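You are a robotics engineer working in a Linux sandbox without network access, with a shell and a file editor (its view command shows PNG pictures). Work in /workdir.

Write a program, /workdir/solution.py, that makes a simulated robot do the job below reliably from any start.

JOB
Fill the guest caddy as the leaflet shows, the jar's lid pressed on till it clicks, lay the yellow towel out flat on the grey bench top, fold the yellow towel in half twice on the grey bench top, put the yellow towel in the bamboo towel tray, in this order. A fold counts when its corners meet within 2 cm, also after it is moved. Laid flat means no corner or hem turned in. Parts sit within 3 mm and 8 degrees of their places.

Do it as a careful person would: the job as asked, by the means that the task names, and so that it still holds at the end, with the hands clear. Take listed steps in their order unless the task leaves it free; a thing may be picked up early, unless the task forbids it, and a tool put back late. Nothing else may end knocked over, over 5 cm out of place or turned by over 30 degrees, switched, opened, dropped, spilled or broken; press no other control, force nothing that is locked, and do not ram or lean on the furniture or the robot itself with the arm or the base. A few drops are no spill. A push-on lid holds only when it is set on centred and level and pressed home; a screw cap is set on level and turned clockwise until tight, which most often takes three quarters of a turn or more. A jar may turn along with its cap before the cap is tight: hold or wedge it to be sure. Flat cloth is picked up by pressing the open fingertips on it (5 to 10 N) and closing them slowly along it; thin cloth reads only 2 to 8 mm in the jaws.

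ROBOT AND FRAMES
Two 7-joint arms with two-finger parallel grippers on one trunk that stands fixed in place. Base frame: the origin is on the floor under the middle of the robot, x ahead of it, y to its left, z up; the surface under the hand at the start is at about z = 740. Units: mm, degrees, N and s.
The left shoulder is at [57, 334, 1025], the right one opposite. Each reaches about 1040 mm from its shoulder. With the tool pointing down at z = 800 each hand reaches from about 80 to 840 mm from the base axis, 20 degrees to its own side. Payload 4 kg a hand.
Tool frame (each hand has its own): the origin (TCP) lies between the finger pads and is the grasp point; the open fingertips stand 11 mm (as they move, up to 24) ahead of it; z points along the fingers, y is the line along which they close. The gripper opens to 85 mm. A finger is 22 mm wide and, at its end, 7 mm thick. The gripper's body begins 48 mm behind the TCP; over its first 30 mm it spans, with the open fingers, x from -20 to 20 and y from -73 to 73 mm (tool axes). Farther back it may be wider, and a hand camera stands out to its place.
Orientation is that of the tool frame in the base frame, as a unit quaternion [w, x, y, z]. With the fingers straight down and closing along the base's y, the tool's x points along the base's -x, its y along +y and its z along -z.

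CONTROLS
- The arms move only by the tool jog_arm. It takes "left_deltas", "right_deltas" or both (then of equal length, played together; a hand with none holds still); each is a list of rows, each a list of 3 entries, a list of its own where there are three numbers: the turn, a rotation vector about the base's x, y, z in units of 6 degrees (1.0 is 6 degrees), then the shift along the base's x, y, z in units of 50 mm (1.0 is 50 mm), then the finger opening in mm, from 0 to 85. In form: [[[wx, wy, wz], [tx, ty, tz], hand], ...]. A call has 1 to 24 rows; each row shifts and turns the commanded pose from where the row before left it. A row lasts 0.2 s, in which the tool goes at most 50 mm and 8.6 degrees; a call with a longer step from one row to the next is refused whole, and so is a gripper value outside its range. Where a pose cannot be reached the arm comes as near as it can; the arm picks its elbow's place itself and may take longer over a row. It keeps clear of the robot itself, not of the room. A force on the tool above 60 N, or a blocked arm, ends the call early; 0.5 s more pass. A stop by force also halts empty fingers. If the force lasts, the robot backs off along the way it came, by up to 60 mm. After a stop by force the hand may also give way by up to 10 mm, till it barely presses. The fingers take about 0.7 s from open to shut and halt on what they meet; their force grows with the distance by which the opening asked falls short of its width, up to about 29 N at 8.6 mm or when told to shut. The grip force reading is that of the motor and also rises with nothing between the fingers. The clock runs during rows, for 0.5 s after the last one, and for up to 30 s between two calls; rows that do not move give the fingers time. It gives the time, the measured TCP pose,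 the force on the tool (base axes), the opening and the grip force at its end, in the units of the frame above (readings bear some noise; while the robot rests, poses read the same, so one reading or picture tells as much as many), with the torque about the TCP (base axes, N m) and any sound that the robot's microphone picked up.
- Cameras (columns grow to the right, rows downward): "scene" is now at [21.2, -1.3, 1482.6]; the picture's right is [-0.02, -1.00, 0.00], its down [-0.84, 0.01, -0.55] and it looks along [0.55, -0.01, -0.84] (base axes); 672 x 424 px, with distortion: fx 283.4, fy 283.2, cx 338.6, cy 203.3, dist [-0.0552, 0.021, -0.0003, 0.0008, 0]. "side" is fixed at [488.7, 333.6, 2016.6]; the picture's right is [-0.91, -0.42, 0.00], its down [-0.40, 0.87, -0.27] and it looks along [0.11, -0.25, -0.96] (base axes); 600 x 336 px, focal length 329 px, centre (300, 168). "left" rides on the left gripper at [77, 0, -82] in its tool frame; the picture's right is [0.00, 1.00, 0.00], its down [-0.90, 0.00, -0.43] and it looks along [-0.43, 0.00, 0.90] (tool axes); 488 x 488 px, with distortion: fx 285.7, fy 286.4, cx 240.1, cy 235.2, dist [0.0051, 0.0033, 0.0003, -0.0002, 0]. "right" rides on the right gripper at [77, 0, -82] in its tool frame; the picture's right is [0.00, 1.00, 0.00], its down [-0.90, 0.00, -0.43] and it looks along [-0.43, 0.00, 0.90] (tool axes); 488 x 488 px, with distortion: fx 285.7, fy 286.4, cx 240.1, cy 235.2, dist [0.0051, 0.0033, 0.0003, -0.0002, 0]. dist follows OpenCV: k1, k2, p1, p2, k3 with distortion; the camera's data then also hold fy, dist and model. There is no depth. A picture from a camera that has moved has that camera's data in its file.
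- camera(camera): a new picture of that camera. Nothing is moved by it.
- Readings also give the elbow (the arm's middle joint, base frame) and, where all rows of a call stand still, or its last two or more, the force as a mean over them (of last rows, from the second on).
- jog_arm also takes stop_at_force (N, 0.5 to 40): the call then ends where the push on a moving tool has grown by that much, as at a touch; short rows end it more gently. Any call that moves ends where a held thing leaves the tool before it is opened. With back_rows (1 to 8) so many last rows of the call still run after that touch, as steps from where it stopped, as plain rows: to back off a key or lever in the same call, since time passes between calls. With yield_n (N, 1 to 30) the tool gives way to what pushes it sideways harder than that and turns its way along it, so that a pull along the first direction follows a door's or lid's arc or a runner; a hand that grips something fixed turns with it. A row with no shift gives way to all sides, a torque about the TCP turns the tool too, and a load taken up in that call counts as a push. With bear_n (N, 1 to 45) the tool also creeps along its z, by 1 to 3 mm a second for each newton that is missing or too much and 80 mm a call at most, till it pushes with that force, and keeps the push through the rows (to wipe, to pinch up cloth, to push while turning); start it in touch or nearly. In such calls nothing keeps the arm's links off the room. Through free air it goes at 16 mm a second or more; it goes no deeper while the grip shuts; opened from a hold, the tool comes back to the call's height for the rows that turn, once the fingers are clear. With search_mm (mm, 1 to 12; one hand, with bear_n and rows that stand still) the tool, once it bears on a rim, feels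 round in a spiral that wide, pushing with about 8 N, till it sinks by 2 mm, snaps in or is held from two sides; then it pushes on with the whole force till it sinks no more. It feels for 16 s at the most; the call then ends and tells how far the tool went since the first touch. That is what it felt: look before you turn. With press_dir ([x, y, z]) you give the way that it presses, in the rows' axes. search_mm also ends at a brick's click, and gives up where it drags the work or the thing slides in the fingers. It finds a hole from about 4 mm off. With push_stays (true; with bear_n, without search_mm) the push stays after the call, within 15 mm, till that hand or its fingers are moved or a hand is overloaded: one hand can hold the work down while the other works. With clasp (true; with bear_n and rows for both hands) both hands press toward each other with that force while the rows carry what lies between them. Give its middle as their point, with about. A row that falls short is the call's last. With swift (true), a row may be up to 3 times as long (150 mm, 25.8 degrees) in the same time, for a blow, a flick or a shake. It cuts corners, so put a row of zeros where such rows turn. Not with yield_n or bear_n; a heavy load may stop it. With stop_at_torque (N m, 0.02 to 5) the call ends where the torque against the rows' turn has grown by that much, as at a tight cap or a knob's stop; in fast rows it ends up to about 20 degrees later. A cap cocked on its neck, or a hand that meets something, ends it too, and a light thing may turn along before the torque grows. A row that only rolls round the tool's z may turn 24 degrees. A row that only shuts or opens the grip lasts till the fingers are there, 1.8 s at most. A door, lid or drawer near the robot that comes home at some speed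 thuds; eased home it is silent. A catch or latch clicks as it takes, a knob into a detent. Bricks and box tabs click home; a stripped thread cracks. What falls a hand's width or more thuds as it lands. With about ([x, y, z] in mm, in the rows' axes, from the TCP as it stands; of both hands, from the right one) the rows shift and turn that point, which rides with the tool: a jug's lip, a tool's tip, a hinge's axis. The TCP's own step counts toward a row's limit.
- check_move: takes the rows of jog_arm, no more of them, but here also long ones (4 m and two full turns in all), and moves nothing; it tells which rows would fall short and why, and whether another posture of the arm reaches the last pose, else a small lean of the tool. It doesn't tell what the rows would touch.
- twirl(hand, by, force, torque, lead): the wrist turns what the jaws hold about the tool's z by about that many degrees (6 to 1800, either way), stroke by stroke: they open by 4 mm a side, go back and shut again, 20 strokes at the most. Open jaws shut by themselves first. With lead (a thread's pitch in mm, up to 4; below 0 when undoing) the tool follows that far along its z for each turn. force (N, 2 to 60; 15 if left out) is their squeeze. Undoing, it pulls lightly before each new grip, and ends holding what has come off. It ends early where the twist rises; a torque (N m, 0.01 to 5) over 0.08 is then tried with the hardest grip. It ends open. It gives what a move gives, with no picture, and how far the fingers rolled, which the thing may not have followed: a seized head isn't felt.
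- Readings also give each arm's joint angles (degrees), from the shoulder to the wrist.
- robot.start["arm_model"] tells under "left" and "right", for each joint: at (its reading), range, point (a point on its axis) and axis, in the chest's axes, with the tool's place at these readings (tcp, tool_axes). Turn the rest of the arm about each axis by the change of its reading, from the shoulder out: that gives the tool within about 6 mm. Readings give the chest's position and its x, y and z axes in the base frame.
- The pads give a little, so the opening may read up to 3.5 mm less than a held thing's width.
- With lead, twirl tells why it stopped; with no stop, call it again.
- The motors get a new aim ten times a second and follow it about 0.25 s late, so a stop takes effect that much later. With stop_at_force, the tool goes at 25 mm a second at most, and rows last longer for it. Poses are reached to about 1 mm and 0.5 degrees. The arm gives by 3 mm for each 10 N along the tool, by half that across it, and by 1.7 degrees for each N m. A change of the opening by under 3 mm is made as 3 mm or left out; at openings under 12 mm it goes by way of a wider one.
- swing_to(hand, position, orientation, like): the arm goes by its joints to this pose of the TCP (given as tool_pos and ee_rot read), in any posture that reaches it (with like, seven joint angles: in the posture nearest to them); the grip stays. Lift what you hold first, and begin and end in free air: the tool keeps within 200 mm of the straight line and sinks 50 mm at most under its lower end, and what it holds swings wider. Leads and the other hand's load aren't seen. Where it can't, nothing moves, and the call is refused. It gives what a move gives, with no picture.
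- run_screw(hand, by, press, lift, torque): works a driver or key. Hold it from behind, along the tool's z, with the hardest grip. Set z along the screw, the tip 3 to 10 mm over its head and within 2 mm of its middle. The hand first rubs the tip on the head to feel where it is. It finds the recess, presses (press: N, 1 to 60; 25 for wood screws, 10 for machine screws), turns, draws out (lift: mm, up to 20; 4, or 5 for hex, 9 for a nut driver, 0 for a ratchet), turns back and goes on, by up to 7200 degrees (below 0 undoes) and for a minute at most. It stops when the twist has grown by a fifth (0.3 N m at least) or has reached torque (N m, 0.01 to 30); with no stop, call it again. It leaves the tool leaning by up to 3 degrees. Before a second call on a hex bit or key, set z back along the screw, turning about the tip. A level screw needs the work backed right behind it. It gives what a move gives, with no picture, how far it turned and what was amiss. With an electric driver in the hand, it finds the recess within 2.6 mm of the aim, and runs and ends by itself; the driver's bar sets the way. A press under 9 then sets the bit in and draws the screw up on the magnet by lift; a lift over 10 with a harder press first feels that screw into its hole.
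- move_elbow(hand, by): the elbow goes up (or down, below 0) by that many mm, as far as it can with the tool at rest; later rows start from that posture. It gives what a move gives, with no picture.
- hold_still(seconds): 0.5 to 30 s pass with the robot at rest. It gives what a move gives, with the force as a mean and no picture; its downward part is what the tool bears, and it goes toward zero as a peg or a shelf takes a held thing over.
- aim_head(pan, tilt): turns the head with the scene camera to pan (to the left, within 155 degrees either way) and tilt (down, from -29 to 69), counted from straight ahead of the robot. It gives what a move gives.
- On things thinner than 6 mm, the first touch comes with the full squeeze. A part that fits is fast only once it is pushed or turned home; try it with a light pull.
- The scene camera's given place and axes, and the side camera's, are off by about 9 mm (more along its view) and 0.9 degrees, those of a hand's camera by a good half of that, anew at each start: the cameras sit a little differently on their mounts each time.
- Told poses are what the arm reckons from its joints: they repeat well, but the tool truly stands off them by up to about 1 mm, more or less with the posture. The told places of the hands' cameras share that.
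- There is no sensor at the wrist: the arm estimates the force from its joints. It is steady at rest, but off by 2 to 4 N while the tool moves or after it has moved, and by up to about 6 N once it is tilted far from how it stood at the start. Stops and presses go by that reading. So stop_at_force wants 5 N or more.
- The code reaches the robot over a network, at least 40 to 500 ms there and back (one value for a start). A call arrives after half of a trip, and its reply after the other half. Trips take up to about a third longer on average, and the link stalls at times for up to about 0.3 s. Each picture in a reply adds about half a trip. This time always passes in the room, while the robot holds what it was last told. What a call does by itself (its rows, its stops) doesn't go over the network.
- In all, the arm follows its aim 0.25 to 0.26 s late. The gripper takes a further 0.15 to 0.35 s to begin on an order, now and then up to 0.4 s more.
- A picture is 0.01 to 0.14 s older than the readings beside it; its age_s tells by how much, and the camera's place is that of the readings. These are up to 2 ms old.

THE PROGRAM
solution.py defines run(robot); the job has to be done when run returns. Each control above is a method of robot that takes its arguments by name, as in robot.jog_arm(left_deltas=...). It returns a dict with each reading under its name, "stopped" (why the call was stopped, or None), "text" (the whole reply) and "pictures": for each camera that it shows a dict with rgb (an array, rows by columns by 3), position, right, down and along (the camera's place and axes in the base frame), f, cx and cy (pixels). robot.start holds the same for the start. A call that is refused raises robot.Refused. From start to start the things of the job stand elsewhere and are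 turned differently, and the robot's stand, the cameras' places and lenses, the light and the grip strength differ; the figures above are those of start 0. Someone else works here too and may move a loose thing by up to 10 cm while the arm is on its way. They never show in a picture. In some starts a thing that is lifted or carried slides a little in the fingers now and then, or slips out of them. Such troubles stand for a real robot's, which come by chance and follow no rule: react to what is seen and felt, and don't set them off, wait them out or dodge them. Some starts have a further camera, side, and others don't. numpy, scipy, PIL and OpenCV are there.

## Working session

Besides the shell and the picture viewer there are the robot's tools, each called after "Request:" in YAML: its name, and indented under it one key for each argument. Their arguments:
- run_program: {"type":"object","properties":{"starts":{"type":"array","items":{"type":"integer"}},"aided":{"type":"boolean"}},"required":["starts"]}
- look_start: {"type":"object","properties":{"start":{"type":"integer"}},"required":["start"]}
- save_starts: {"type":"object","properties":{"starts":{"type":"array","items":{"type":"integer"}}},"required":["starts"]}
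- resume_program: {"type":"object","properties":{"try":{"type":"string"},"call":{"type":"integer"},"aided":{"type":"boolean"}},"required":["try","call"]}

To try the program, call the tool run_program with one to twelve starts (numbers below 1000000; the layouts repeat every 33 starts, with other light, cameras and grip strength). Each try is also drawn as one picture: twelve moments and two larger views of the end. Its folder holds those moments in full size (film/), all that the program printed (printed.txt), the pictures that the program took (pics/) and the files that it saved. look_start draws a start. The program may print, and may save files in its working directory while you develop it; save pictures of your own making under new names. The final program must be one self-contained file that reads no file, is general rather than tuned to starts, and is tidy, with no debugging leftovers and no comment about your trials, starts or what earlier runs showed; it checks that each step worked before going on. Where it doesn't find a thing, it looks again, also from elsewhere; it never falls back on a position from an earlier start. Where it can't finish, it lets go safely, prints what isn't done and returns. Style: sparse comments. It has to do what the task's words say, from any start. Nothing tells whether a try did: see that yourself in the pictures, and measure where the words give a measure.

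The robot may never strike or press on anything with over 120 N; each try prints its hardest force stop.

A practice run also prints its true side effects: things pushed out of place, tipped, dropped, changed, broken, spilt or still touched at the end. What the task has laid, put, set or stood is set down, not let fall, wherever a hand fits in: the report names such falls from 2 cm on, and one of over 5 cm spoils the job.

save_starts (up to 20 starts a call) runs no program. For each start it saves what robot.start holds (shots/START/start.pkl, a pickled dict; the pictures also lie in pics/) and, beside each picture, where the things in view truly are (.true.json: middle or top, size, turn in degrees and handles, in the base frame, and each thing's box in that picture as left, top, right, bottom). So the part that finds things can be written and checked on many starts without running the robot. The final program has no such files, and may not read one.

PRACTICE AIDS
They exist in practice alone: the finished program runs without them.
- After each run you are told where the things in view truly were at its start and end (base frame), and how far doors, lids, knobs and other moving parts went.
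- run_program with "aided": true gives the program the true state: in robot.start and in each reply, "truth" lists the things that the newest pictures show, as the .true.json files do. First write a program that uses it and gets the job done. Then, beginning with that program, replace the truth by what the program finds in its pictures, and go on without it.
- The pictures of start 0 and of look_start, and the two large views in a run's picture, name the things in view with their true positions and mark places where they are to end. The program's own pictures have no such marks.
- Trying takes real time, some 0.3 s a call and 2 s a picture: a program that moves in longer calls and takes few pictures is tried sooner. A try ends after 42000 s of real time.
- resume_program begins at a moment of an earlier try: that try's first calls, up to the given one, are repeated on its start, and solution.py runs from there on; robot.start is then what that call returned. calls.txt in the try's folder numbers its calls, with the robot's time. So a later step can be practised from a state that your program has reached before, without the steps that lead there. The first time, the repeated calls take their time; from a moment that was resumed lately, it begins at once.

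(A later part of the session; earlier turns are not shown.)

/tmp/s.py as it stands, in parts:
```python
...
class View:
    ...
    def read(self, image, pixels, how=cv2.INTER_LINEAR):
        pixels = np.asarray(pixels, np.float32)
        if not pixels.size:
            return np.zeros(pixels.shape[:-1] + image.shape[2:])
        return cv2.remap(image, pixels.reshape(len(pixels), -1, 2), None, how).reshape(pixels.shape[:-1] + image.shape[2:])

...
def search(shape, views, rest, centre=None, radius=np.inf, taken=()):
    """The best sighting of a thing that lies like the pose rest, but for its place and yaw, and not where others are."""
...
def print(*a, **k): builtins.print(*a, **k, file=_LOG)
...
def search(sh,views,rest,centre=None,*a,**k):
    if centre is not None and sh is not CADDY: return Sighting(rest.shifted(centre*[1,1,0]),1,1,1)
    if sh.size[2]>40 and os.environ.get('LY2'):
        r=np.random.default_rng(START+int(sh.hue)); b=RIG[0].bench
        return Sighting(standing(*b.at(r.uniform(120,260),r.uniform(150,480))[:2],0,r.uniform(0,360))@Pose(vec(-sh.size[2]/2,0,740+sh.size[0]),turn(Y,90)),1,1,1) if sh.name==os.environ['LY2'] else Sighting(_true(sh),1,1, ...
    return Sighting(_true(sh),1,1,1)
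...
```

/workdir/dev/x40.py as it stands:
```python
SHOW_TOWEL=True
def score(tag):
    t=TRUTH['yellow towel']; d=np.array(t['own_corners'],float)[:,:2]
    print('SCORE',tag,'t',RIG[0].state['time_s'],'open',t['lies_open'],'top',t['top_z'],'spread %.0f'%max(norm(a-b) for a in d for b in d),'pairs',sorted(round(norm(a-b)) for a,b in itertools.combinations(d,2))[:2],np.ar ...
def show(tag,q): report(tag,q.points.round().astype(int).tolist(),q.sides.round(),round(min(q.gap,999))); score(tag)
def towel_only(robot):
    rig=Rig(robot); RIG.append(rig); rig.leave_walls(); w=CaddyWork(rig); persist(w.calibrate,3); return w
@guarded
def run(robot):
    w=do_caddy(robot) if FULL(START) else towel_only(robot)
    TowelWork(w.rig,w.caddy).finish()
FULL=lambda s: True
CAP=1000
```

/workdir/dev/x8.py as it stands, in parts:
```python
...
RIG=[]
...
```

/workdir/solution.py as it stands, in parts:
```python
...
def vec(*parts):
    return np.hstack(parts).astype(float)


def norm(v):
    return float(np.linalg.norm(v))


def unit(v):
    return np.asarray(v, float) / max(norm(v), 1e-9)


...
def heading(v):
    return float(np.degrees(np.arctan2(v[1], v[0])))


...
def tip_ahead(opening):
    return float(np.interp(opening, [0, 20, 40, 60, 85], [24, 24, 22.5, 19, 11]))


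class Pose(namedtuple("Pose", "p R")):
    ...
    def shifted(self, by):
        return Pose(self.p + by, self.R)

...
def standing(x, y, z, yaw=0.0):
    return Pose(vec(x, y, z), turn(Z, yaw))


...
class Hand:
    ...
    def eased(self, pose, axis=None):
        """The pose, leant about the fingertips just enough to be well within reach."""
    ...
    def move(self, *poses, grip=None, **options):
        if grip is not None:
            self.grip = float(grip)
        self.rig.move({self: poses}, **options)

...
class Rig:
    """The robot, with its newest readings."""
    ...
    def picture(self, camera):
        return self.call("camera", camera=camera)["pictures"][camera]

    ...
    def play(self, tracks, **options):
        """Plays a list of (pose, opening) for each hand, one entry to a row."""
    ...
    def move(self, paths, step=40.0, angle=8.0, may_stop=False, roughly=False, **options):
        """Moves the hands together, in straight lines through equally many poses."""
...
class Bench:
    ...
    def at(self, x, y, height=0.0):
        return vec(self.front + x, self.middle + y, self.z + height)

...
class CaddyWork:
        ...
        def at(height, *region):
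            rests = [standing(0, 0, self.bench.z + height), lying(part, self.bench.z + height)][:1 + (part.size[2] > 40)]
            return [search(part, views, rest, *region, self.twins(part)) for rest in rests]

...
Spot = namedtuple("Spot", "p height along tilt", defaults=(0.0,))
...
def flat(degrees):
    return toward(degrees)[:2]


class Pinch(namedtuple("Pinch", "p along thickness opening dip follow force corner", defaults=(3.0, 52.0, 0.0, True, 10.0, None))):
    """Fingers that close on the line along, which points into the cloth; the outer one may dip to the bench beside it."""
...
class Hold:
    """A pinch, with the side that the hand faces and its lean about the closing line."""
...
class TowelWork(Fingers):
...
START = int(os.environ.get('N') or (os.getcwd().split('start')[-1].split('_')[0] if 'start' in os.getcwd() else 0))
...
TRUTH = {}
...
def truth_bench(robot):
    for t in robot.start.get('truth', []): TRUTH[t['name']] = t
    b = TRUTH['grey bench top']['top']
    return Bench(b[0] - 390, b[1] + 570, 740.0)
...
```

View /workdir/v/a.png

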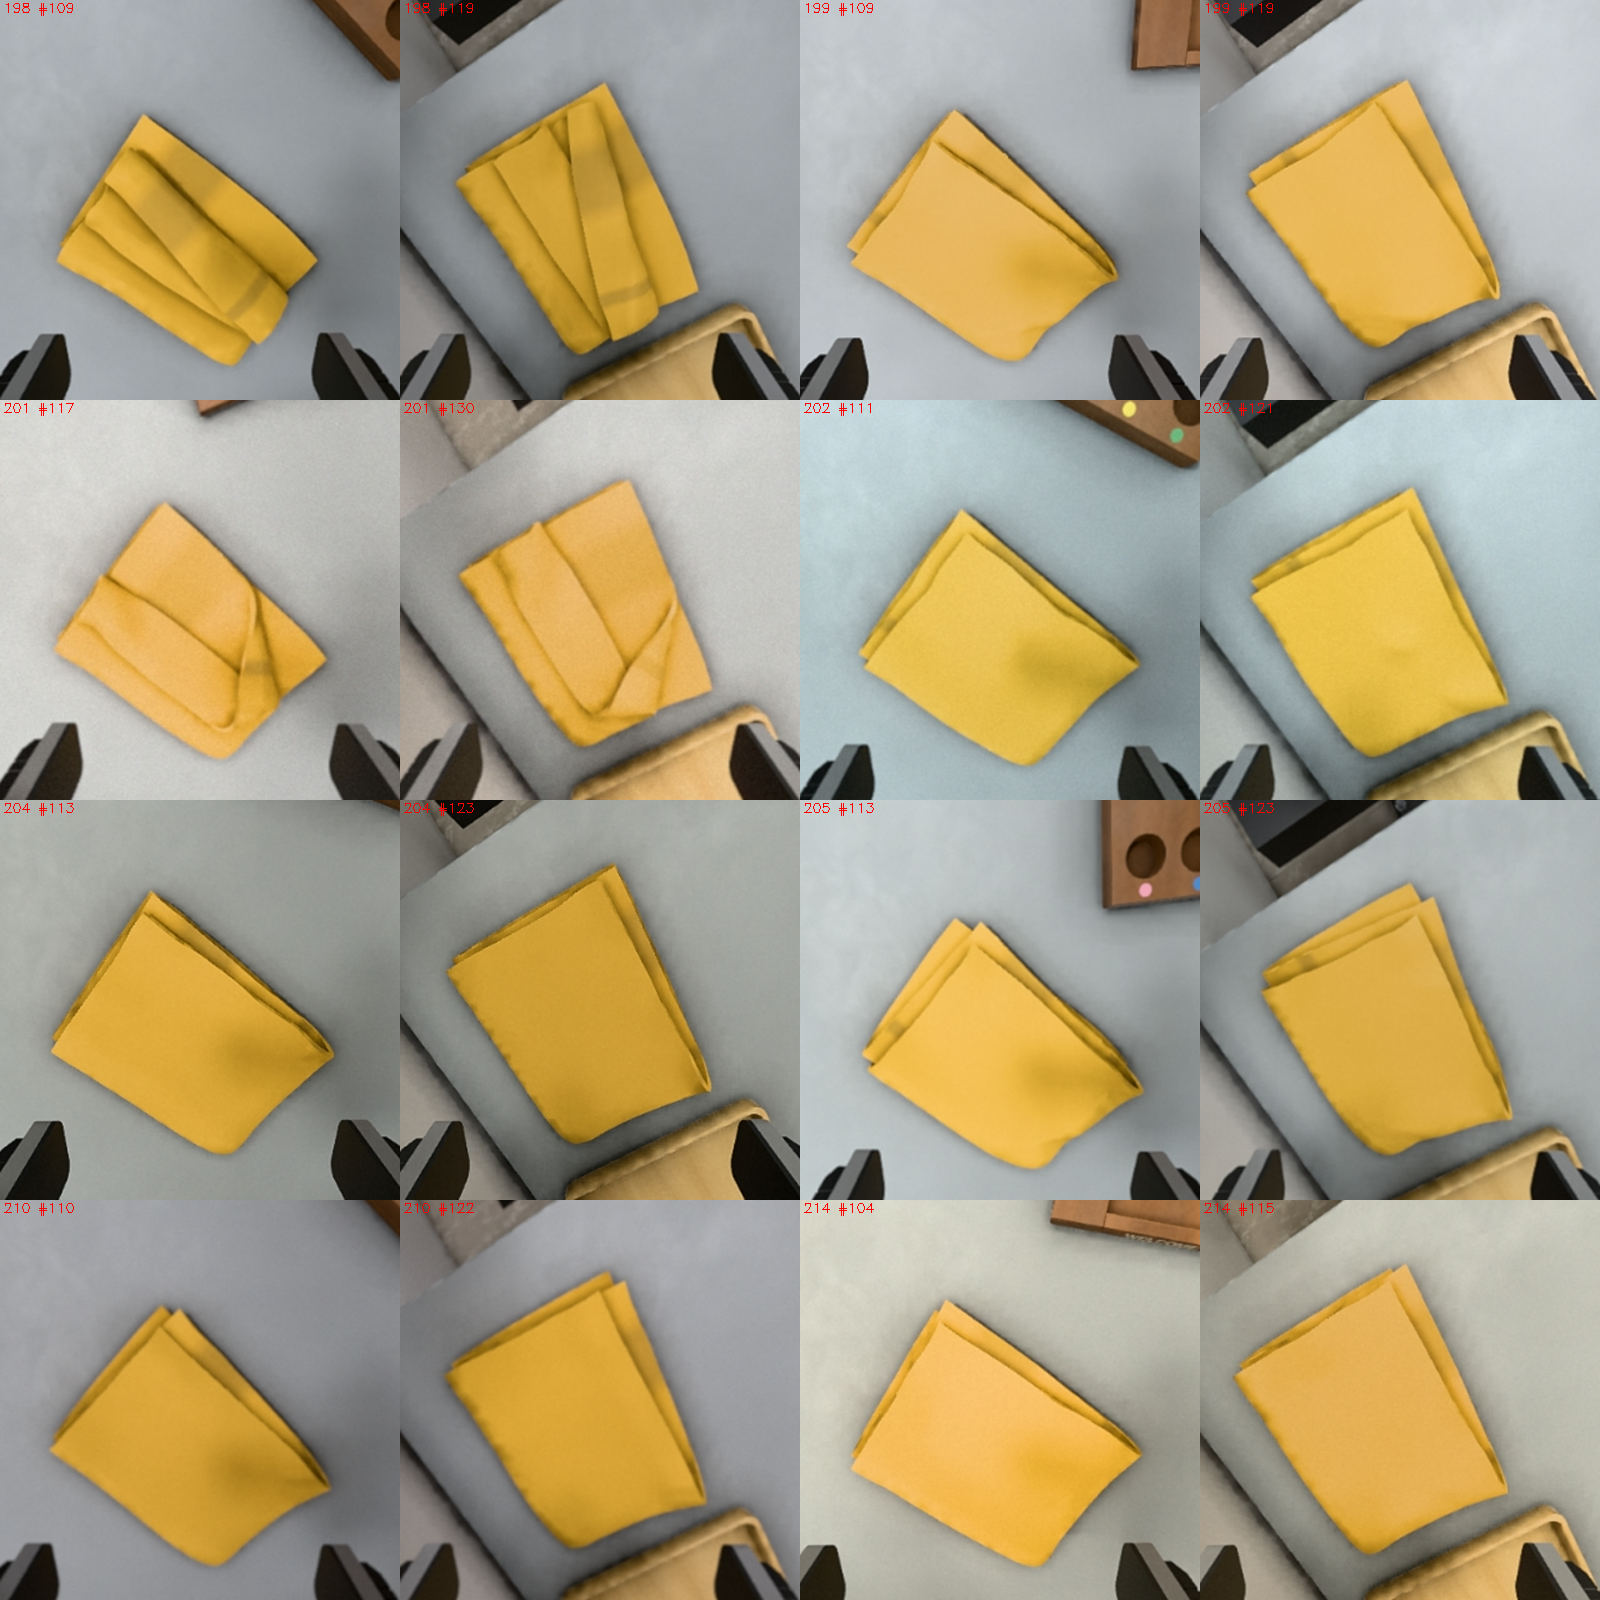

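```bash
cd /workdir; ls -lt dev/*.py | head -32 | awk '{print $5,$7,$8,$9}' | tr '\n' ';'; echo; grep -l -i under dev/x*.py; ls -d runs/0[345]* | sed 's/runs\///' | tr '\n' ' ' | cut -c1-2500
```

```text
1315 31 02:20 dev/four.py;804 31 02:20 dev/opens.py;2903 31 01:18 dev/fake40.py;29 31 01:16 dev/x48.py;19601 31 01:16 dev/p55_towel.py;9737 31 01:16 dev/p50_cloth.py;6506 31 01:16 dev/p40_outline.py;18814 31 01:16 dev/old7_p55.py;1375 31 00:56 dev/t21.py;20736 31 00:56 dev/p10_core.py;1895 31 00:25 dev/x47.py;916 31 00:15 dev/lay.py;4062 30 23:08 dev/x46.py;20 30 22:54 dev/x43.py;3678 30 22:54 dev/x45.py;335 30 22:28 dev/x44.py;2877 30 22:28 dev/fake42.py;3942 30 22:28 dev/x42.py;1671 30 21:15 dev/folds.py;226 30 18:37 dev/x41.py;1452 30 18:35 dev/x8.py;765 30 18:35 dev/x40.py;146 30 18:35 dev/p90_main.py;22126 30 18:33 dev/p35_caddy.py;14268 30 18:33 dev/p30_parts.py;7664 30 17:34 dev/p20_vision.py;1321 30 17:23 dev/fake8.py;16331 30 17:14 dev/old6_p55.py;12540 30 17:14 dev/old6_p30.py;14803 30 17:14 dev/old6_p35.py;1352 30 17:11 dev/p25_bench.py;1500 30 14:02 dev/fake30.py;
dev/x42.py
030_start11 031_start11 032_start12 032_start13 032_start14 032_start16 032_start17 032_start2 032_start20 032_start24 032_start25 032_start30 032_start31 032_start32 033_start11 034_start11 035_start11 036_start11 037_start11 038_start11 039_start11 040_start11 041_start11 042_start11 043_start11 044_start11 045_start11 046_start11 047_start67 047_start69 047_start71 047_start78 047_start80 047_start82 047_start83 047_start87 047_start90 047_start94 047_start96 047_start98 048_start102 048_start106 048_start111 048_start115 048_start116 048_start118 048_start120 048_start123 048_start127 048_start129 048_start131 048_start99 049_start132 049_start133 049_start134 049_start135 049_start137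 049_start139 049_start144 049_start148 049_start149 049_start156 049_start162 049_start164 050_start11 051_start11 052_start11 053_start11 054_start165 054_start166 054_start167 054_start170 054_start176 054_start177 054_start179 054_start181 054_start182 054_start186 054_start193 054_start197 055_start11 056_start11 057_start11 058_start11 059_start11 
```

```bash
cd /workdir; cat dev/x47.py; cat dev/build.sh; python3 dev/folds.py 047 049 054
```

```text
MOCK='V' in os.environ
def own(): return np.array(TRUTH['yellow towel']['own_corners'],float)
def setup(robot):
    rig=Rig(robot); RIG.append(rig); b=rig.bench=truth_bench(robot)
    c=TRUTH['walnut guest caddy']; w=TowelWork(rig,standing(*c['centre'][:2],740,c['yaw'])); w.lane=b.middle-165
    w.tray=standing(*b.at(420,-440))
    return w
def variant():
    ls=open('/workdir/dev/queue.txt').read().strip().split('\n')
    if not MOCK: open('/workdir/dev/queue.txt','w').write('\n'.join(ls[1:]))
    return eval('dict(%s)'%ls[0])
def say(*a): print(*a); builtins.print(*a)
def trial(w,quad,skew=18,skr=None,inset=15,opening=56,bl=0,br=0,poses=((0,0,0),(65,0,0))):
    rig=w.rig
    def measure(tag):
        rig.picture('scene'); f=own(); ac=unit((f[0]-f[1])*[1,1,0]); A=np.array([[ac[1],-ac[0],0],ac,Z])
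        say('H',tag,*(A@(f[3]-f[0])).round().astype(int),'/',*(A@(f[2]-f[1])).round().astype(int),'w',round(norm(f[0]-f[1])),round(norm(f[2]-f[3])),'z',round(f[0,2]),round(f[1,2]))
    left,right=quad.points[:2].mean(0),quad.points[2:].mean(0); across=unit(left-right); yaw=heading(across)-90
    skews={w.left:skew,w.right:skew if skr is None else skr}
    pinches={h:Pinch(p-inset*h.side*across+b*flat(yaw),yaw+skews[h],3,opening,follow=False) for h,p,b in zip(rig.hands,(left,right),(bl,br))}
    def hang(tl,tr,y): return lambda hold:[Spot(hold.pinch.p+2*hold.hand.side*across-40*flat(yaw),225,yaw+y,tl if hold.hand.side>0 else tr)]
    up=lambda hold:[Spot(hold.pinch.p,70,yaw),Spot(hold.pinch.p,205,yaw)]
    w.pinch(lambda hold:up(hold)+[s for p in poses for s in hang(*p)(hold)],pinches); say('o',w.left.opening,w.right.opening); w.carry(up,step=35)
    for p in poses:
        w.carry(hang(*p)); rig.wait(0.5); measure(p)
@guarded
def run(robot):
    w=setup(robot); v=variant(); say(v)
    trial(w,Quad(np.array([[685,-21],[288,-27],[289,-322],[687,-315.]]),0,0),**v)
CAP=1e9
#!/bin/bash
# build.sh EXPERIMENT : parts + dev logging + experiment
cd /workdir; cat dev/p[1-8][0-9]_*.py dev/dev_common.py $(for f in "$@"; do echo dev/$f; done) > solution.py
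67|T1 B0|t337|F1 L-18 -3 R +2 -5 w296 [202 301 197 296]|F2 R -5+31 mid -9-15 R1-q -1 -5 moved +1 -6 sp37 [203 162 193 148]|s38|t34
69|T2 B0|t335 acw|F1 L-31-11 R -0-12 w296 [212 300 200 295]|F2 R -6+40 mid -4-15 R1-q +2 +2 moved -5 -8 sp44 [203 152 199 140]|s48|t47
71|T2 B0|t370|F1 L -9 +6 R -6 +5 w297 [201 301 200 300]|F2 R -6+12 mid +0 +1 R1-q +1 -2 moved +0 -4 sp13 [209 150 202 146]|s14|t16
80|T0 B0|t194|F1 L-17 -2 R +2 -4 w296 [202 300 198 297]|F2 R -5+32 mid -5-16 R1-q -2 -4 moved -3 -5 sp35 [207 162 193 138]|s35|t31
82|T1 B0|t282|F1 L-15 -6 R +4 -6 w296 [202 302 196 297]|F2 R -2+26 mid -6 -2 R1-q +4 +7 moved +2 -4 sp26 [208 163 198 138]|s27|t29
83|T0 B0|t319|F1 L-14 +5 R -6 +6 w296 [202 301 201 299]|F2 R -0+15 mid +1 -1 R1-q +9 +0 moved +2 -3 sp15 [212 155 193 141]|s15|t16
87|T0 B0|t204|F1 L -9 -5 R +4 -5 w297 [201 299 196 297]|F2 R +2+35 mid -6-18 R1-q -1 -6 moved -1 -8 sp41 [202 166 198 143]|s41|t38
90|T0 B0|t265|F1 L-12 +2 R +1 -1 w295 [66 296 168 319]|F2 R-14+52 mid -9-76 R1-q-35-56 moved +1 -5 sp103 [200 126 205 124]|s106|t110
94|T0 B0|t204|F1 L-12 -4 R +5 -5 w296 [200 299 197 296]|F2 R +3+36 mid -2 -6 R1-q +2 -4 moved -4-15 sp36 [196 166 197 148]|s37|t38
96|T1 B0|t349|F1 L-11 +1 R +4 -1 w295 [202 300 196 298]|F2 R +2+28 mid +5 -5 R1-q +8 -3 moved -2 -8 sp28 [210 153 191 132]|s29|t27
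132|T0 B0|t200|F1 L -6 +6 R -7 +4 w296 [201 301 201 300]|F2 R -7+16 mid +9 +2 R1-q +9 -0 moved -1 -7 sp18 [205 159 192 134]|s18|t22
133|T0 B0|t207|F1 L-17 -6 R +4 -8 w295 [202 301 194 296]|F2 R +1+29 mid -8-12 R1-q +1 -7 moved -3-10 sp35 [201 164 196 145]|s36|t32
134|T0 B0|t223|F1 L-15 -2 R +4 -6 w295 [200 300 197 299]|F2 R -4+31 mid -6-14 R1-q +0 -4 moved -1 -6 sp33 [203 161 193 142]|s33|t32
137|T0 B0|t229|F1 L -5 +3 R -6 +2 w296 [201 302 203 299]|F2 R-12+24 mid +5 -8 R1-q +0 -5 moved -3 -6 sp26 [208 160 201 132]|s26|t27
144|T0 B0|t231|F1 L-11 +0 R -2 -4 w293 [202 301 199 301]|F2 R -9+27 mid -5-10 R1-q -3 -6 moved +0 -9 sp28 [207 162 196 144]|s29|t27
148|T0 B0|t214|F1 L-15 +2 R -0 -1 w295 [201 302 200 297]|F2 R +4+26 mid +2 -3 R1-q+12 +8 moved -1 -1 sp26 [215 152 193 129]|s25|t27
149|T0 B0|t211|F1 L-13 +1 R +5 -2 w295 [202 302 197 299]|F2 R -5+31 mid-10-17 R1-q -2 -4 moved +2 -1 sp35 [207 162 195 143]|s36|t35
156|T1 B0|t331 acw|F1 L+19+30 R -9+30 w297 [185 327 188 303]|F2 R -9 +0 mid +6-16 R1-q-10-34 moved -2 -3 sp36 [183 177 202 161]
164|T0 B0|t230|F1 L-20 +2 R-11 -2 w294 [203 301 201 300]|F2 R -8+22 mid+21 -4 R1-q+26 +4 moved -1 -3 sp38 [203 142 204 158]|s38|t132
166|T0 B0|t223|F1 L+40+11 R+41+12 w298 [165 297 143 316]
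167|T0 B0|t182|F1 L -9 -5 R +4 -7 w297 [202 301 193 298]
170|T0 B0|t248|F1 L+52+13 R+39+13 w296 [166 295 150 310]
176|T0 B0|t203|F1 L+47+10 R+34+12 w298 [163 296 136 307]
179|T2 B0|t226|F1 L -3 +1 R -5 +2 w299 [201 301 203 300]
182|T0 B0|t198|F1 L -4 +0 R -0 +2 w299 [203 301 200 296]
186|T0 B0|t223|F1 L +7+11 R-10+10 w295 [191 298 200 300]
193|T0 B0|t195|F1 L -2 +1 R -9 -1 w296 [200 300 202 303]
197|T0 B0|t232|F1 L+44+13 R+34+13 w296 [163 294 167 293]
```

```bash
cd /workdir; cat dev/x42.py; for r in 050 051 052 053; do echo == $r; grep -vE "^#|wall" runs/${r}_start11/log.txt | cut -c1-220 | head -14; done
```

```text
MOCK='V' in os.environ
class V: short=3; H=45; e=0; final=14; press=0; under2=True; sag=0; tilt=0; truth=False; pics=False
def own(): return np.array(TRUTH['yellow towel']['own_corners'],float)[:,:2]
def frame_of(left,right,z): return standing(*(left+right)/2,z,heading(left-right)-90)
def snap(w):
    if V.pics: w.rig.picture('left')
def sight_corner(w,hand,expected,z):
    view=hand.look()
    if MOCK: return expected
    o=see_towel([view],w.bench,z,[w.tray.apply(BAMBOO.points),w.caddy.apply(FULL_CADDY.points)])
    cs=[c for c in (o.corners if o else []) if norm(c.p-expected)<60]
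    c=min(cs,key=lambda c:norm(c.p-expected),default=None); t=min(own(),key=lambda p:norm(p-expected))
    report('corner',hand.name,c and (c.p,round(c.angle),round(c.inward)),'true',t,'expected',expected)
    return t if V.truth and norm(t-expected)<30 else c.p if c else expected
def fold_under(w,pinches,home,berth,length,width,e,thick):
    rig=w.rig; z=w.bench.z
    local={h:home.inverse().apply(vec(p.p,z)+p.sweep)[:2] for h,p in pinches.items()}
    depth=np.mean([l[0] for l in local.values()]); free,half=length-depth,length/2; top=free-half
    def at(frame,st): return lambda hold:[Spot(frame.apply([a+local[hold.hand][0]-depth,local[hold.hand][1],0])[:2],h,frame.yaw,t) for a,h,t in st]
    lift=at(home,[(depth,70,0),(depth+30,0.55*free,0)])
    lay=at(berth,[(-35,free+45,0),(-15,free,0),(half*1.38,top-14,0),(half+15,top-8,10),(half-0.34*top,0.94*top+thick,20)])
    arc=[(half-(top-V.sag*np.sin(np.radians(2*a)))*np.cos(np.radians(a)),(top-V.sag*np.sin(np.radians(2*a)))*np.sin(np.radians(a))+thick,t) for a,t in ((55,V.tilt*.7),(35,V.tilt))]+[(depth+V.short,V.final+thick,V.tilt)]
    w.pinch(lambda hold:lift(hold)+lay(hold)+at(berth,arc)(hold),pinches)
    w.carry(lambda hold:lift(hold)+lay(hold),slice(3),step=30); rig.wait(1)
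    w.carry(lay,slice(1,3),step=20); w.carry(lay,slice(3,None),step=20)
    seen={h:sight_corner(w,h,berth.apply([0,np.sign(l[1])*width/2,0])[:2],z+thick) for h,l in local.items()}
    a,b=sorted(seen,key=lambda h:-local[h][1]); goal=frame_of(seen[a],seen[b],z)
    report('goal',berth.inverse().apply(goal.p),round(goal.yaw-berth.yaw,1),round(norm(seen[a]-seen[b])))
    phi=-0.7*e/half; goal=goal@standing(0,e,0,np.degrees(phi))
    w.carry(at(goal,arc),step=12); snap(w)
    report('tilts',[round(float(np.degrees(np.arcsin(-hold.along[2])))) for hold in w.holds.values()])
    rig.play({h:[(h.pose.shifted(-hold.along*(g/2-4)+h.pose.R[:,2]*(24-tip_ahead(g))),g) for g in (16,26,36,46,56,66,76,76,76)] for h,hold in w.holds.items()}); snap(w)
    w.withdraw(*pinches)
    return goal
def halve(w,quad):
    berth=standing(*w.at(V.H,0),w.bench.z); home=frame_of(*quad.points[1:3],w.bench.z)
    pinches={h:Pinch(quad.points[i]+31*flat(home.yaw)-11*h.side*flat(home.yaw+90),home.yaw) for h,i in ((w.left,1),(w.right,2))}
    goal=fold_under(w,pinches,home,berth,quad.sides[::2].mean(),quad.sides[3],V.e,3)
    snap(w); w.left.park()
    return w.survey(w.right,goal.apply([95,0,0])[:2],-90,330,7).quad(goal.yaw)
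_quarter=TowelWork.quarter
def quarter(w,quad,width):
    if not V.under2: return _quarter(w,quad,width)
    start,end=quad.points[1:3]; along=heading(end-start); ahead,behind=flat(along),flat(along+90)
    home=standing(*start+HALVED_DEPTH/2*behind,w.bench.z,along); berth=standing(*w.at(V.H,0),w.bench.z)
    pinches={h:Pinch(start+32*ahead+i*behind,along,6,78,5) for h,i in ((w.right,15),(w.left,HALVED_DEPTH-30))}
    goal=fold_under(w,pinches,home,berth,width,HALVED_DEPTH,0,9)
    snap(w); w.left.park()
    return w.survey(w.right,goal.apply([75,0,0])[:2],-90,230,12).quad(goal.yaw-90)
TowelWork.halve,TowelWork.quarter=halve,quarter
def setup(robot):
    rig=Rig(robot); RIG.append(rig); b=rig.bench=truth_bench(robot)
    c=TRUTH['walnut guest caddy']; w=TowelWork(rig,standing(*c['centre'][:2],740,c['yaw'])); w.lane=b.middle-165
    w.tray=standing(*b.at(420,-440))
    return w
== 050
   outline area 117832 blind 0.00 [ 288. -331.] a91 s397/297 [ 686. -324.] a90 s294/397 [685. -30.] a88 s398/293 [286. -33.] a89 s294/397
  > quad [[685, -30], [286, -33], [288, -331], [686, -324]] [1, 1, 1, 1] 3 [-7. -4. -6. -1.] [-7. -5.] 1 1.02
SCORE flat t 141.6 open 1.0 top 753.0 spread 497 pairs [294, 295] [[685, -21, 745], [687, -315, 743], [289, -322, 743], [288, -27, 753]]
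  > plan 2.5 [('right', 90, 0, 52.0, array([ 319.2, -320.2])), ('left', 90, 0, 52.0, array([317.1, -43.8]))]
  > pinched [6.0, 6.0]
  > corner left None true [435.  -2.] expected [431.6 -15.7]
  > corner right (array([ 261.9, -234.6]), 89, 6) true [ 262. -244.] expected [ 258.4 -254.3]
  > goal [-4.3  9.   0. ] -1.8 277
   ELBOW? right predicted [   9.   30.  -12.  136.   15.   24. -162.] step 0.7
   outline area 58555 blind 0.00 [ 259. -250.] a90 s34/294 [ 287. -284.] a85 s15/18 [ 408. -369.] a84 s304/115 [ 593. -126.] a89 s158/304 [432. -11.] a89 s295/34
  > fold1 [[593, -126], [432, -11], [259, -250], [408, -369]] [198. 295. 190. 306.] 10
SCORE fold1 t 202.9 open 0.52 top 779.0 spread 297 pairs [34, 38] [[435, -2, 743], [262, -244, 748], [295, -263, 749], [461, -24, 751]]
  > plan 2.8 [('right', 90, 0, 78, array([ 414.3, -322.6])), ('left', -90, 0, 78, array([ 290.2, -233.1]))]
  > pinched [10.1, 6.7]
== 051
SCORE flat t 132.1 open 1.0 top 753.0 spread 497 pairs [294, 295] [[685, -21, 745], [687, -315, 743], [289, -322, 743], [288, -27, 753]]
  > plan 3.7 [('right', -90, 0, 52.0, array([ 320. , -310.9])), ('left', 90, -16, 52.0, array([319. , -37.9]))]
  > pinched [4.1, 4.3]
  > corner left (array([434.6, -10.1]), 88, -82) true [439.  -7.] expected [431.4 -16.1]
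  > corner right (array([ 255. , -250.8]), 87, 6) true [ 262. -246.] expected [ 258.6 -253.9]
  > goal [-0.5 10.1  0. ] -0.5 297
  > tilts [42, 26]
   outline area 55061 blind 0.00 [ 259. -262.] a65 s32/302 [ 401. -366.] a84 s301/155 [ 586. -126.] a87 s179/298 [435. -17.] a108 s298/24
  > fold1 [[586, -126], [435, -17], [258, -260], [401, -366]] [186. 301. 179. 304.] 7
SCORE fold1 t 182.6 open 0.49 top 775.0 spread 299 pairs [8, 30] [[440, -8, 743], [263, -248, 745], [271, -246, 749], [464, -26, 748]]
== 052
SCORE flat t 132.1 open 1.0 top 753.0 spread 497 pairs [294, 295] [[685, -21, 745], [687, -315, 743], [289, -322, 743], [288, -27, 753]]
  > plan 3.2 [('right', 90, 0, 52.0, array([ 320. , -310.9])), ('left', 90, 0, 52.0, array([319. , -37.9]))]
  > pinched [4.3, 6.7]
  > corner left (array([242.6, -29.5]), 88, -44) true [245. -23.] expected [255. -28.]
  > corner right (array([ 245.2, -312.4]), 89, 43) true [ 249. -320.] expected [ 255. -322.]
  > goal [-8.   3.5  0. ] 0.8 297
  > tilts [52, 52]
   outline area 54812 blind 0.00 [ 260. -341.] a79 s24/28 [ 432. -331.] a85 s303/155 [433. -28.] a88 s173/298 [248. -34.] a107 s293/29
  > fold1 [[433, -28], [248, -34], [260, -341], [432, -331]] [185. 307. 172. 303.] 13
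SCORE fold1 t 185.7 open 0.47 top 779.0 spread 298 pairs [12, 12] [[245, -23, 743], [249, -321, 745], [249, -309, 750], [248, -35, 752]]
  > plan 4.0 [('right', -90, 0, 78, array([264.8, -56.2])), ('left', -90, 16, 78, array([417.7, -50. ]))]
  > pinched [8.9, 8.9]
  > corner right (array([ 239.3, -261.3]), 92, 37) true [ 233. -258.] expected [ 255. -274.]
  > corner left (array([ 243.4, -109.5]), 125, -22) true [ 233. -258.] expected [255. -76.]
== 053
SCORE flat t 132.1 open 1.0 top 753.0 spread 497 pairs [294, 295] [[685, -21, 745], [687, -315, 743], [289, -322, 743], [288, -27, 753]]
CARRY
  > plan 4.1 [('right', 90, 0, 52.0, array([ 655.9, -304.2])), ('left', -90, 0, 52.0, array([654.1, -32.2]))]
  > pinched [6.5, 6.7]
  > corner left (array([500.9, -28. ]), 88, -44) true [506. -26.] expected [535. -28.]
  > corner right (array([ 502., -326.]), 91, 45) true [ 502. -318.] expected [ 535. -322.]
  > goal [-31.   3.   0.] -0.8 292
  > tilts [38, 48]
SCORE fold0 t 181.1 open 0.51 top 766.0 spread 313 pairs [71, 76] [[581, -16, 756], [575, -312, 755], [504, -319, 743], [506, -26, 753]]
  > plan 3.1 [('right', 90, -16, 0, array([ 530.4, -291.4])), ('left', 90, 0, 0, array([533.6, -53.4]))]
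   outline area 56998 blind 0.00 [ 275. -277.] a90 s189/292 [ 428. -389.] a84 s299/189 [ 609. -148.] a89 s164/298 [447. -43.] a96 s289/28
  > fold1 [[609, -148], [447, -43], [275, -277], [428, -389]] [193. 291. 190. 301.] 11
SCORE fold1 t 223.9 open 0.51 top 761.0 spread 311 pairs [54, 62] [[508, -62, 759], [328, -294, 760], [279, -272, 743], [452, -35, 752]]
```

```bash
cd /workdir; cat > dev/modes.py <<'E'
import sys,glob,re,numpy as np,subprocess
F={}
for run in sys.argv[1:]:
  for l in subprocess.run(['python3','dev/folds.py',run],capture_output=True,text=True).stdout.split('\n'):
    if 'F2' in l: F[run,l.split('|')[0]]=l
for (run,s),l in F.items():
    log=open(f'runs/{run}_start{s}/log.txt').read().split('SCORE fold1')[1].split('SCORE fold2')[0]
    plan=re.search(r"> plan ([\d.]+) \[\('right', (-?\d+), (-?\d+).*'left', (-?\d+), (-?\d+)",log).groups()
    L=[x for x in log.split('> pinched')[-1].split('\n') if x.startswith('#')]
    def P(x,h): m=re.search(h+r' \[(.*?)\] j.*?F\[(.*?)\] o([\d.]+)',x); return np.array(m[1].split(),float),np.array(m[2].split(),float),float(m[3])
    k=next(i for i,x in enumerate(L) if P(x,' l')[2]>40)
    d={h:P(L[k],h)[0]-P(L[k-1],h)[0] for h in (' l',' r')}
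    print(s,*plan,re.search(r'pinched (.*)',log)[1],'held',P(L[k-1],' r')[2],P(L[k-1],' l')[2],'tilt l%.0f r%.0f'%tuple(np.degrees(np.arctan2(v[2],np.hypot(*v[:2]))) for v in d.values()),'Fz',P(L[k-1],' r')[1][2],P(L[k-1],' l')[1][2],re.search(r'R1-q.*',l)[0].split('|')[0])
E
python3 dev/modes.py 047 049 062 | sort -t q -k2; grep -n "" runs/062_start198/calls.txt | sed -n '112,135p' | cut -c1-120
```

```text
112:112 299.2 s jog_arm
113:113 301.0 s jog_arm
114:114 302.7 s jog_arm
115:115 308.2 s jog_arm
116:116 310.1 s jog_arm
117:117 311.5 s jog_arm
118:118 314.5 s jog_arm
119:119 314.6 s camera
120:120 317.4 s jog_arm
121:121 319.2 s jog_arm
122:122 320.6 s jog_arm
123:123 324.1 s jog_arm
124:124 327.1 s jog_arm
125:125 330.9 s jog_arm
126:126 332.8 s jog_arm
127:127 334.2 s jog_arm
128:128 336.3 s jog_arm
129:129 336.4 s camera
130:130 337.3 s jog_arm
131:131 337.3 s cameraTraceback (most recent call last):
  File "/workdir/dev/modes.py", line 11, in <module>
    k=next(i for i,x in enumerate(L) if P(x,' l')[2]>40)
  File "/workdir/dev/modes.py", line 11, in <genexpr>
    k=next(i for i,x in enumerate(L) if P(x,' l')[2]>40)
                                        ~^^^^^^^^
  File "/workdir/dev/modes.py", line 10, in P
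    def P(x,h): m=re.search(h+r' \[(.*?)\] j.*?F\[(.*?)\] o([\d.]+)',x); return np.array(m[1].split(),float),np.array(m[2].split(),float),float(m[3])
                                                                                         ~^^^
TypeError: 'NoneType' object is not subscriptable
```

```bash
cd /workdir; sed -i "s/if x.startswith('#')\]/if x.startswith('#') and ' l [' in x and ' r [' in x]/" dev/modes.py; python3 dev/modes.py 047 049 062 | awk '{i=index($0,"R1-q"); print substr($0,i+4,3)+0, $0}' | sort -n | cut -d' ' -f2-; sed -n '100,104p' runs/062_start198/calls.txt
```

```text
90 1.4 90 0 -90 0 [4.3, 13.7] held 4.0 13.7 tilt l47 r-0 Fz 0.9 -0.1 R1-q-35-56 moved +1 -5 sp103 [200 126 205 124]
156 2.8 90 0 -90 0 [12.8, 8.3] held 7.1 8.0 tilt l45 r-1 Fz 0.1 0.9 R1-q-10-34 moved -2 -3 sp36 [183 177 202 161]
144 3.5 90 0 -90 0 [8.4, 10.8] held 8.1 7.8 tilt l47 r1 Fz 1.2 -0.9 R1-q -3 -6 moved +0 -9 sp28 [207 162 196 144]
149 4.3 90 0 -90 0 [10.8, 8.8] held 8.5 7.2 tilt l48 r1 Fz 0.1 1.2 R1-q -2 -4 moved +2 -1 sp35 [207 162 195 143]
214 7.8 -90 0 -90 30 [23.2, 10.5] held 8.0 8.5 tilt l48 r0 Fz 1.4 3.1 R1-q -2 -3 moved -4-13 sp18 [209 163 200 146]
80 2.5 90 0 -90 0 [12.4, 16.8] held 8.8 8.0 tilt l50 r0 Fz 1.4 3.7 R1-q -2 -4 moved -3 -5 sp35 [207 162 193 138]
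201 4.5 90 0 -90 0 [10.0, 9.5] held 9.5 6.8 tilt l48 r1 Fz 1.7 -2.2 R1-q -1 -3 moved -3 -6 sp116 [199 159 196 140]
202 3.4 90 0 -90 0 [10.8, 11.6] held 9.2 7.6 tilt l48 r0 Fz 1.0 0.5 R1-q -1 +1 moved -5 -8 sp23 [209 155 197 145]
67 3.5 90 0 -90 0 [10.5, 10.8] held 8.7 7.5 tilt l48 r0 Fz -2.2 1.0 R1-q -1 -5 moved +1 -6 sp37 [203 162 193 148]
87 2.4 90 0 -90 0 [10.8, 12.7] held 10.5 7.6 tilt l45 r-1 Fz 1.3 1.6 R1-q -1 -6 moved -1 -8 sp41 [202 166 198 143]
134 2.5 90 0 -90 0 [11.6, 23.1] held 8.8 8.5 tilt l48 r0 Fz -0.3 3.2 R1-q +0 -4 moved -1 -6 sp33 [203 161 193 142]
137 3.6 90 0 -90 0 [11.5, 11.2] held 8.8 8.0 tilt l48 r1 Fz 3.8 1.9 R1-q +0 -5 moved -3 -6 sp26 [208 160 201 132]
133 2.3 90 0 -90 0 [12.8, 11.2] held 8.0 8.4 tilt l49 r1 Fz 1.0 -0.3 R1-q +1 -7 moved -3-10 sp35 [201 164 196 145]
204 2.3 90 0 -90 0 [11.2, 12.8] held 9.2 10.4 tilt l48 r1 Fz 0.6 4.4 R1-q +1-11 moved -4 -7 sp17 [209 161 194 143]
71 3.3 90 0 -90 0 [10.8, 8.4] held 8.9 7.6 tilt l50 r-1 Fz -0.1 -2.7 R1-q +1 -2 moved +0 -4 sp13 [209 150 202 146]
69 4.8 90 0 -90 0 [9.6, 12.5] held 8.8 7.5 tilt l49 r0 Fz 4.6 1.2 R1-q +2 +2 moved -5 -8 sp44 [203 152 199 140]
94 3.2 90 0 -90 0 [13.2, 8.8] held 9.2 7.6 tilt l46 r0 Fz 1.0 -1.0 R1-q +2 -4 moved -4-15 sp36 [196 166 197 148]
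82 6.2 -90 0 -90 30 [26.0, 10.8] held 9.3 9.3 tilt l47 r-2 Fz 4.3 0.6 R1-q +4 +7 moved +2 -4 sp26 [208 163 198 138]
199 2.4 90 0 -90 0 [11.6, 8.0] held 11.2 7.2 tilt l49 r-0 Fz 0.5 4.7 R1-q +5 -3 moved -0 -5 sp29 [209 164 189 133]
198 2.4 90 0 -90 0 [8.8, 9.1] held 8.0 7.2 tilt l46 r-1 Fz 0.5 1.0 R1-q +7-70 moved -1-11 sp99 [201 152 203 139]
96 1.7 90 0 -90 0 [9.1, 23.2] held 9.1 7.6 tilt l47 r1 Fz -0.4 -0.3 R1-q +8 -3 moved -2 -8 sp28 [210 153 191 132]
132 3.5 90 0 -90 0 [8.8, 8.4] held 7.2 7.6 tilt l48 r1 Fz -0.2 -1.6 R1-q +9 -0 moved -1 -7 sp18 [205 159 192 134]
222 2.6 90 0 -90 0 [8.5, 7.1] held 7.5 6.5 tilt l46 r1 Fz 2.0 0.5 R1-q +9 +2 moved +1 -1 sp20 [210 156 194 144]
83 4.2 90 0 -90 0 [9.2, 9.5] held 8.1 7.6 tilt l48 r0 Fz 0.9 0.3 R1-q +9 +0 moved +2 -3 sp15 [212 155 193 141]
148 5.5 90 0 -90 0 [10.1, 8.1] held 9.2 7.6 tilt l47 r-0 Fz 0.6 2.1 R1-q+12 +8 moved -1 -1 sp26 [215 152 193 129]
205 3.5 90 0 -90 0 [7.9, 7.2] held 7.2 6.8 tilt l48 r0 Fz 0.1 1.8 R1-q+12 +2 moved -5 -8 sp25 [227 140 201 127]
210 4.2 90 0 -90 0 [8.8, 8.4] held 8.4 7.1 tilt l47 r-1 Fz 2.6 0.9 R1-q+15 +5 moved +1 -3 sp22 [217 155 194 133]
164 1.6 90 0 -90 0 [9.3, 9.9] held 7.8 7.8 tilt l49 r1 Fz 0.6 4.0 R1-q+26 +4 moved -1 -3 sp38 [203 142 204 158]
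100 271.8 s jog_arm
101 273.8 s jog_arm
102 275.4 s jog_arm
103 277.4 s jog_arm
104 279.6 s jog_arm
```

```bash
cd /workdir; grep -E "> fold1|> quad|SCORE flat" runs/062_start198/log.txt | tail -3 | cut -c1-200; grep -E "^#10[0-3]" runs/062_start198/log.txt | cut -c1-120
cat > dev/x49.py <<'E'
MOCK='V' in os.environ
def own(): return np.array(TRUTH['yellow towel']['own_corners'],float)
def setup(robot):
    rig=Rig(robot); RIG.append(rig); b=rig.bench=truth_bench(robot)
    c=TRUTH['walnut guest caddy']; w=TowelWork(rig,standing(*c['centre'][:2],740,c['yaw'])); w.lane=b.middle-165
    w.tray=standing(*b.at(420,-440))
    return w
def variant():
    ls=open('/workdir/dev/queue.txt').read().strip().split('\n')
    if not MOCK: open('/workdir/dev/queue.txt','w').write('\n'.join(ls[1:]))
    return ls[0]
def say(*a): print(*a); builtins.print(*a)
@guarded
def run(robot):
    w=setup(robot); rig=w.rig; L,R=rig.hands; v=variant(); say(v)
    log=open(f'/workdir/runs/{SRC}_start{START}/log.txt').read(); import re
    q=np.array(eval(re.search(r'> fold1 (\[\[.*?\]\])',log)[1]),float); end,start=q[1:3]
    c=np.array(eval(re.search(r'SCORE flat.*?(\[\[.*\]\])',log)[1]),float); m=c.mean(0)
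    I={('F' if p[0]>m[0] else 'N')+('L' if p[1]>m[1] else 'R'):i for i,p in enumerate(c)}; ix=[I[k] for k in ('FL','NL','NR','FR')]
    goal=start+unit(end-start)*(norm(end-start)+298)/2; along=heading(goal-start); ahead,behind=flat(along),flat(along-90)
    insets={L:15,R:168}
    w.holds={h:Hold(h,Pinch(start+32*ahead+insets[h]*behind,along,6,78,5),t,0) for h,t in ((L,-90),(R,90))}
    def pose(h,short,height,tilt,aside=3): return w.holds[h].pose(Spot(goal-short*ahead+(insets[h]+aside)*behind,height,along,tilt))
    def go(l,r,step=15,**k): rig.move({h:[pose(h,*s) for s in ss] for h,ss in ((L,l),(R,r)) if ss},step=step,**k)
    def land(short=70,height=20,tl=48,tr=0,more=8): go([(short+12,height+25,tl),(short,height,tl)],[(short+12,height+25+more,tr),(short,height+more,tr)])
    def grip(o,orr=None): rig.play({L:[(L.pose,o)],R:[(R.pose,orr or o)]})
    def opn(os_,k=-1,hands=(L,R),pad=2,keep=0):
        # k=-1: the leading finger stays; k=+1: the trailing one stays
        g0={h:max(h.opening,12) if h.grip else 12 for h in hands}
        rig.play({h:[(h.pose.shifted(k*w.holds[h].along*(o-g0[h])/2+keep*h.pose.R[:,2]*(tip_ahead(g0[h])-tip_ahead(o))),o) for o in list(os_)+[os_[-1]]*pad] for h in hands})
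    def by(l,r,step=8): rig.move({h:[h.eased(h.pose.shifted(vec(a*ahead,z))) for a,z in ss] for h,ss in ((L,l),(R,r)) if ss},step=step)
    def pic(tag='',cams=('left','right')):
        for c in cams: rig.picture(c)
        P=own()[ix]; r=np.c_[(P[:,:2]-goal)@behind,(P[:,:2]-goal)@ahead,P[:,2]-740]
        say(tag,' '.join('%s%+.0f%+.0f^%.0f'%(n,*p) for n,p in zip(('L0','L1','R1','R0'),r)),'s%.0f'%max(norm((a-b)[:2]) for a in r for b in r),'top%.0f'%(TRUTH['yellow towel']['top_z']-740))
    def fin(cams=('right',)): by([(0,60)],[(0,60)],30); pic('end',cams)
    exec(v,{**globals(),**locals()})
SRC='062'
CAP=1e9
E
cat > dev/queue.txt <<'E'
pic('a'); land(); pic('land'); opn((24,)); pic('24'); opn((36,48)); pic('48'); opn((60,70)); pic('70'); by([(45,32)],[(45,32)]); pic('sw1'); by([(25,13)],[(25,13)]); pic('sw2'); fin()
E
dev/build.sh x8.py x40.py x49.py; python3 -m py_compile solution.py
```

```text
  > quad [[644, -13], [243, -15], [246, -313], [644, -311]] [1, 1, 1, 1] 2 [-9. -4. -6. -4.] [-48.   2.] 0 1.03
SCORE flat t 213.4 open 1.0 top 747.0 spread 497 pairs [295, 298] [[644, -13, 745], [645, -308, 743], [248, -314, 744], [246, -16, 745]]
  > fold1 [[587, -135], [432, -8], [251, -251], [409, -371]] [201. 303. 198. 296.] 6
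#100 jog_a t=271.8 w=1714 {'bear_n': 10.0, 'press_dir': [0, 0, -1]} l [ 302.3 -210.5  769. ] j[ 45  66 -52  70  54  69 1
#101 jog_a t=273.8 w=1749  l [ 348.6 -142.4  854.7] j[ 31  57 -58  77  48  73 125] F[ 2.6 -3.5  1.5] o8.0 r [ 469.2 -236
#102 jog_a t=275.4 w=1776  l [ 374.7 -110.   857.6] j[ -2  73 -78  89  40  53 147] F[ 0.4 -1.1  0.3] o7.2 r [ 489.6 -212
#103 jog_a t=277.4 w=1807  l [415.3 -61.8 784.3] j[-11  88 -78  86  41  54 162] F[-0.4 -0.4  1. ] o7.2 r [ 527.  -167.8 
```

Request:
resume_program:
  try: "062_start198"
  call: 102
  aided: true

```text
start 198: the program ran to its end; ended at 275 s after 0 calls; force stops 0; side effects: guest towel is still touched; picture: runs/063_start198/film.png
truly, at the start (base frame, mm): walnut guest caddy middle [597.0, 142.0, 753.0], turned -128.0 degrees; green shampoo bottle middle [738.0, 417.0, 786.0], turned -87.0 degrees; yellow conditioner bottle middle [733.0, 507.0, 786.0], turned -87.0 degrees; blue shower gel bottle middle [740.0, 372.0, 786.0], turned -87.0 degrees; pink body milk bottle middle [735.0, 462.0, 786.0], turned -87.0 degrees; cotton pad jar middle [667.0, 501.0, 769.0], turned -173.0 degrees; white tumbler middle [669.0, 388.0, 785.0], turned -87.0 degrees; guest soap dish middle [532.0, 464.0, 754.0], turned -87.0 degrees; lavender soap bar middle [597.0, 475.0, 758.0], turned -87.0 degrees; wooden jar lid middle [599.0, 385.0, 754.0], turned -87.0 degrees; yellow towel middle [638.0, -74.0, 762.0], its own corners [[625.0, 11.0, 743.0], [557.0, -100.0, 752.0], [550.0, -215.0, 747.0], [670.0, 14.0, 776.0]], 25% lying open; grey bench top top [600.0, -10.0, 740.0], turned -90.0 degrees; bamboo towel tray top [630.0, -450.0, 746.0], turned -90.0 degrees; cream toiletries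 tray middle [632.0, 432.0, 746.0], turned -87.0 degrees; bamboo towel tray middle [630.0, -450.0, 754.0], turned -90.0 degrees
truly, at the end (base frame, mm): walnut guest caddy middle [597.0, 142.0, 753.0], turned -128.0 degrees; green shampoo bottle middle [738.0, 417.0, 786.0], turned -87.0 degrees; yellow conditioner bottle middle [733.0, 507.0, 786.0], turned -87.0 degrees; blue shower gel bottle middle [740.0, 372.0, 786.0], turned -87.0 degrees; pink body milk bottle middle [735.0, 462.0, 786.0], turned -87.0 degrees; cotton pad jar middle [667.0, 501.0, 769.0], turned -173.0 degrees; white tumbler middle [669.0, 388.0, 785.0], turned -87.0 degrees; guest soap dish middle [532.0, 464.0, 754.0], turned -87.0 degrees; lavender soap bar middle [597.0, 475.0, 758.0], turned -87.0 degrees; wooden jar lid middle [599.0, 385.0, 754.0], turned -87.0 degrees; yellow towel middle [447.0, -152.0, 785.0], its own corners [[431.0, -27.0, 743.0], [369.0, -120.0, 847.0], [372.0, -106.0, 864.0], [427.0, -15.0, 748.0]], 27% lying open; grey bench top top [600.0, -10.0, 740.0], turned -90.0 degrees; bamboo towel tray top [630.0, -450.0, 746.0], turned -90.0 degrees; bamboo towel tray middle [630.0, -450.0, 754.0], turned -90.0 degrees
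s = grid.place(np.dstack(np.indices(sides.shape))) + [FRONT_LIP, BENCH_WIDTH + WALL_GAP]
                                             ^^^^^^^^^^^
AttributeError: 'int' object has no attribute 'shape'
```

```bash
cd /workdir; sed -i "s/^def setup(robot):/def find_bench(views,before=None): return Bench(0,0,740.)\ndef setup(robot):/" dev/x49.py; dev/build.sh x8.py x40.py x49.py; cat dev/queue.txt | head -2; cat runs/063_start198/log.txt | head -12
```

```text
pic('a'); land(); pic('land'); opn((24,)); pic('24'); opn((36,48)); pic('48'); opn((60,70)); pic('70'); by([(45,32)],[(45,32)]); pic('sw1'); by([(25,13)],[(25,13)]); pic('sw2'); fin()
wall clock 1798683971.1113048
Traceback (most recent call last):
  File "solution.py", line 2076, in run
    try: f(robot)
         ~^^^^^^^
  File "solution.py", line 2181, in run
    w=setup(robot); rig=w.rig; L,R=rig.hands; v=variant(); say(v)
  File "solution.py", line 2170, in setup
    rig=Rig(robot); RIG.append(rig); b=rig.bench=truth_bench(robot)
  File "solution.py", line 408, in __init__
    self.bench, self.obstacles = find_bench(self.views), []
                                 ~~~~~~~~~~^^^^^^^^^^^^
```

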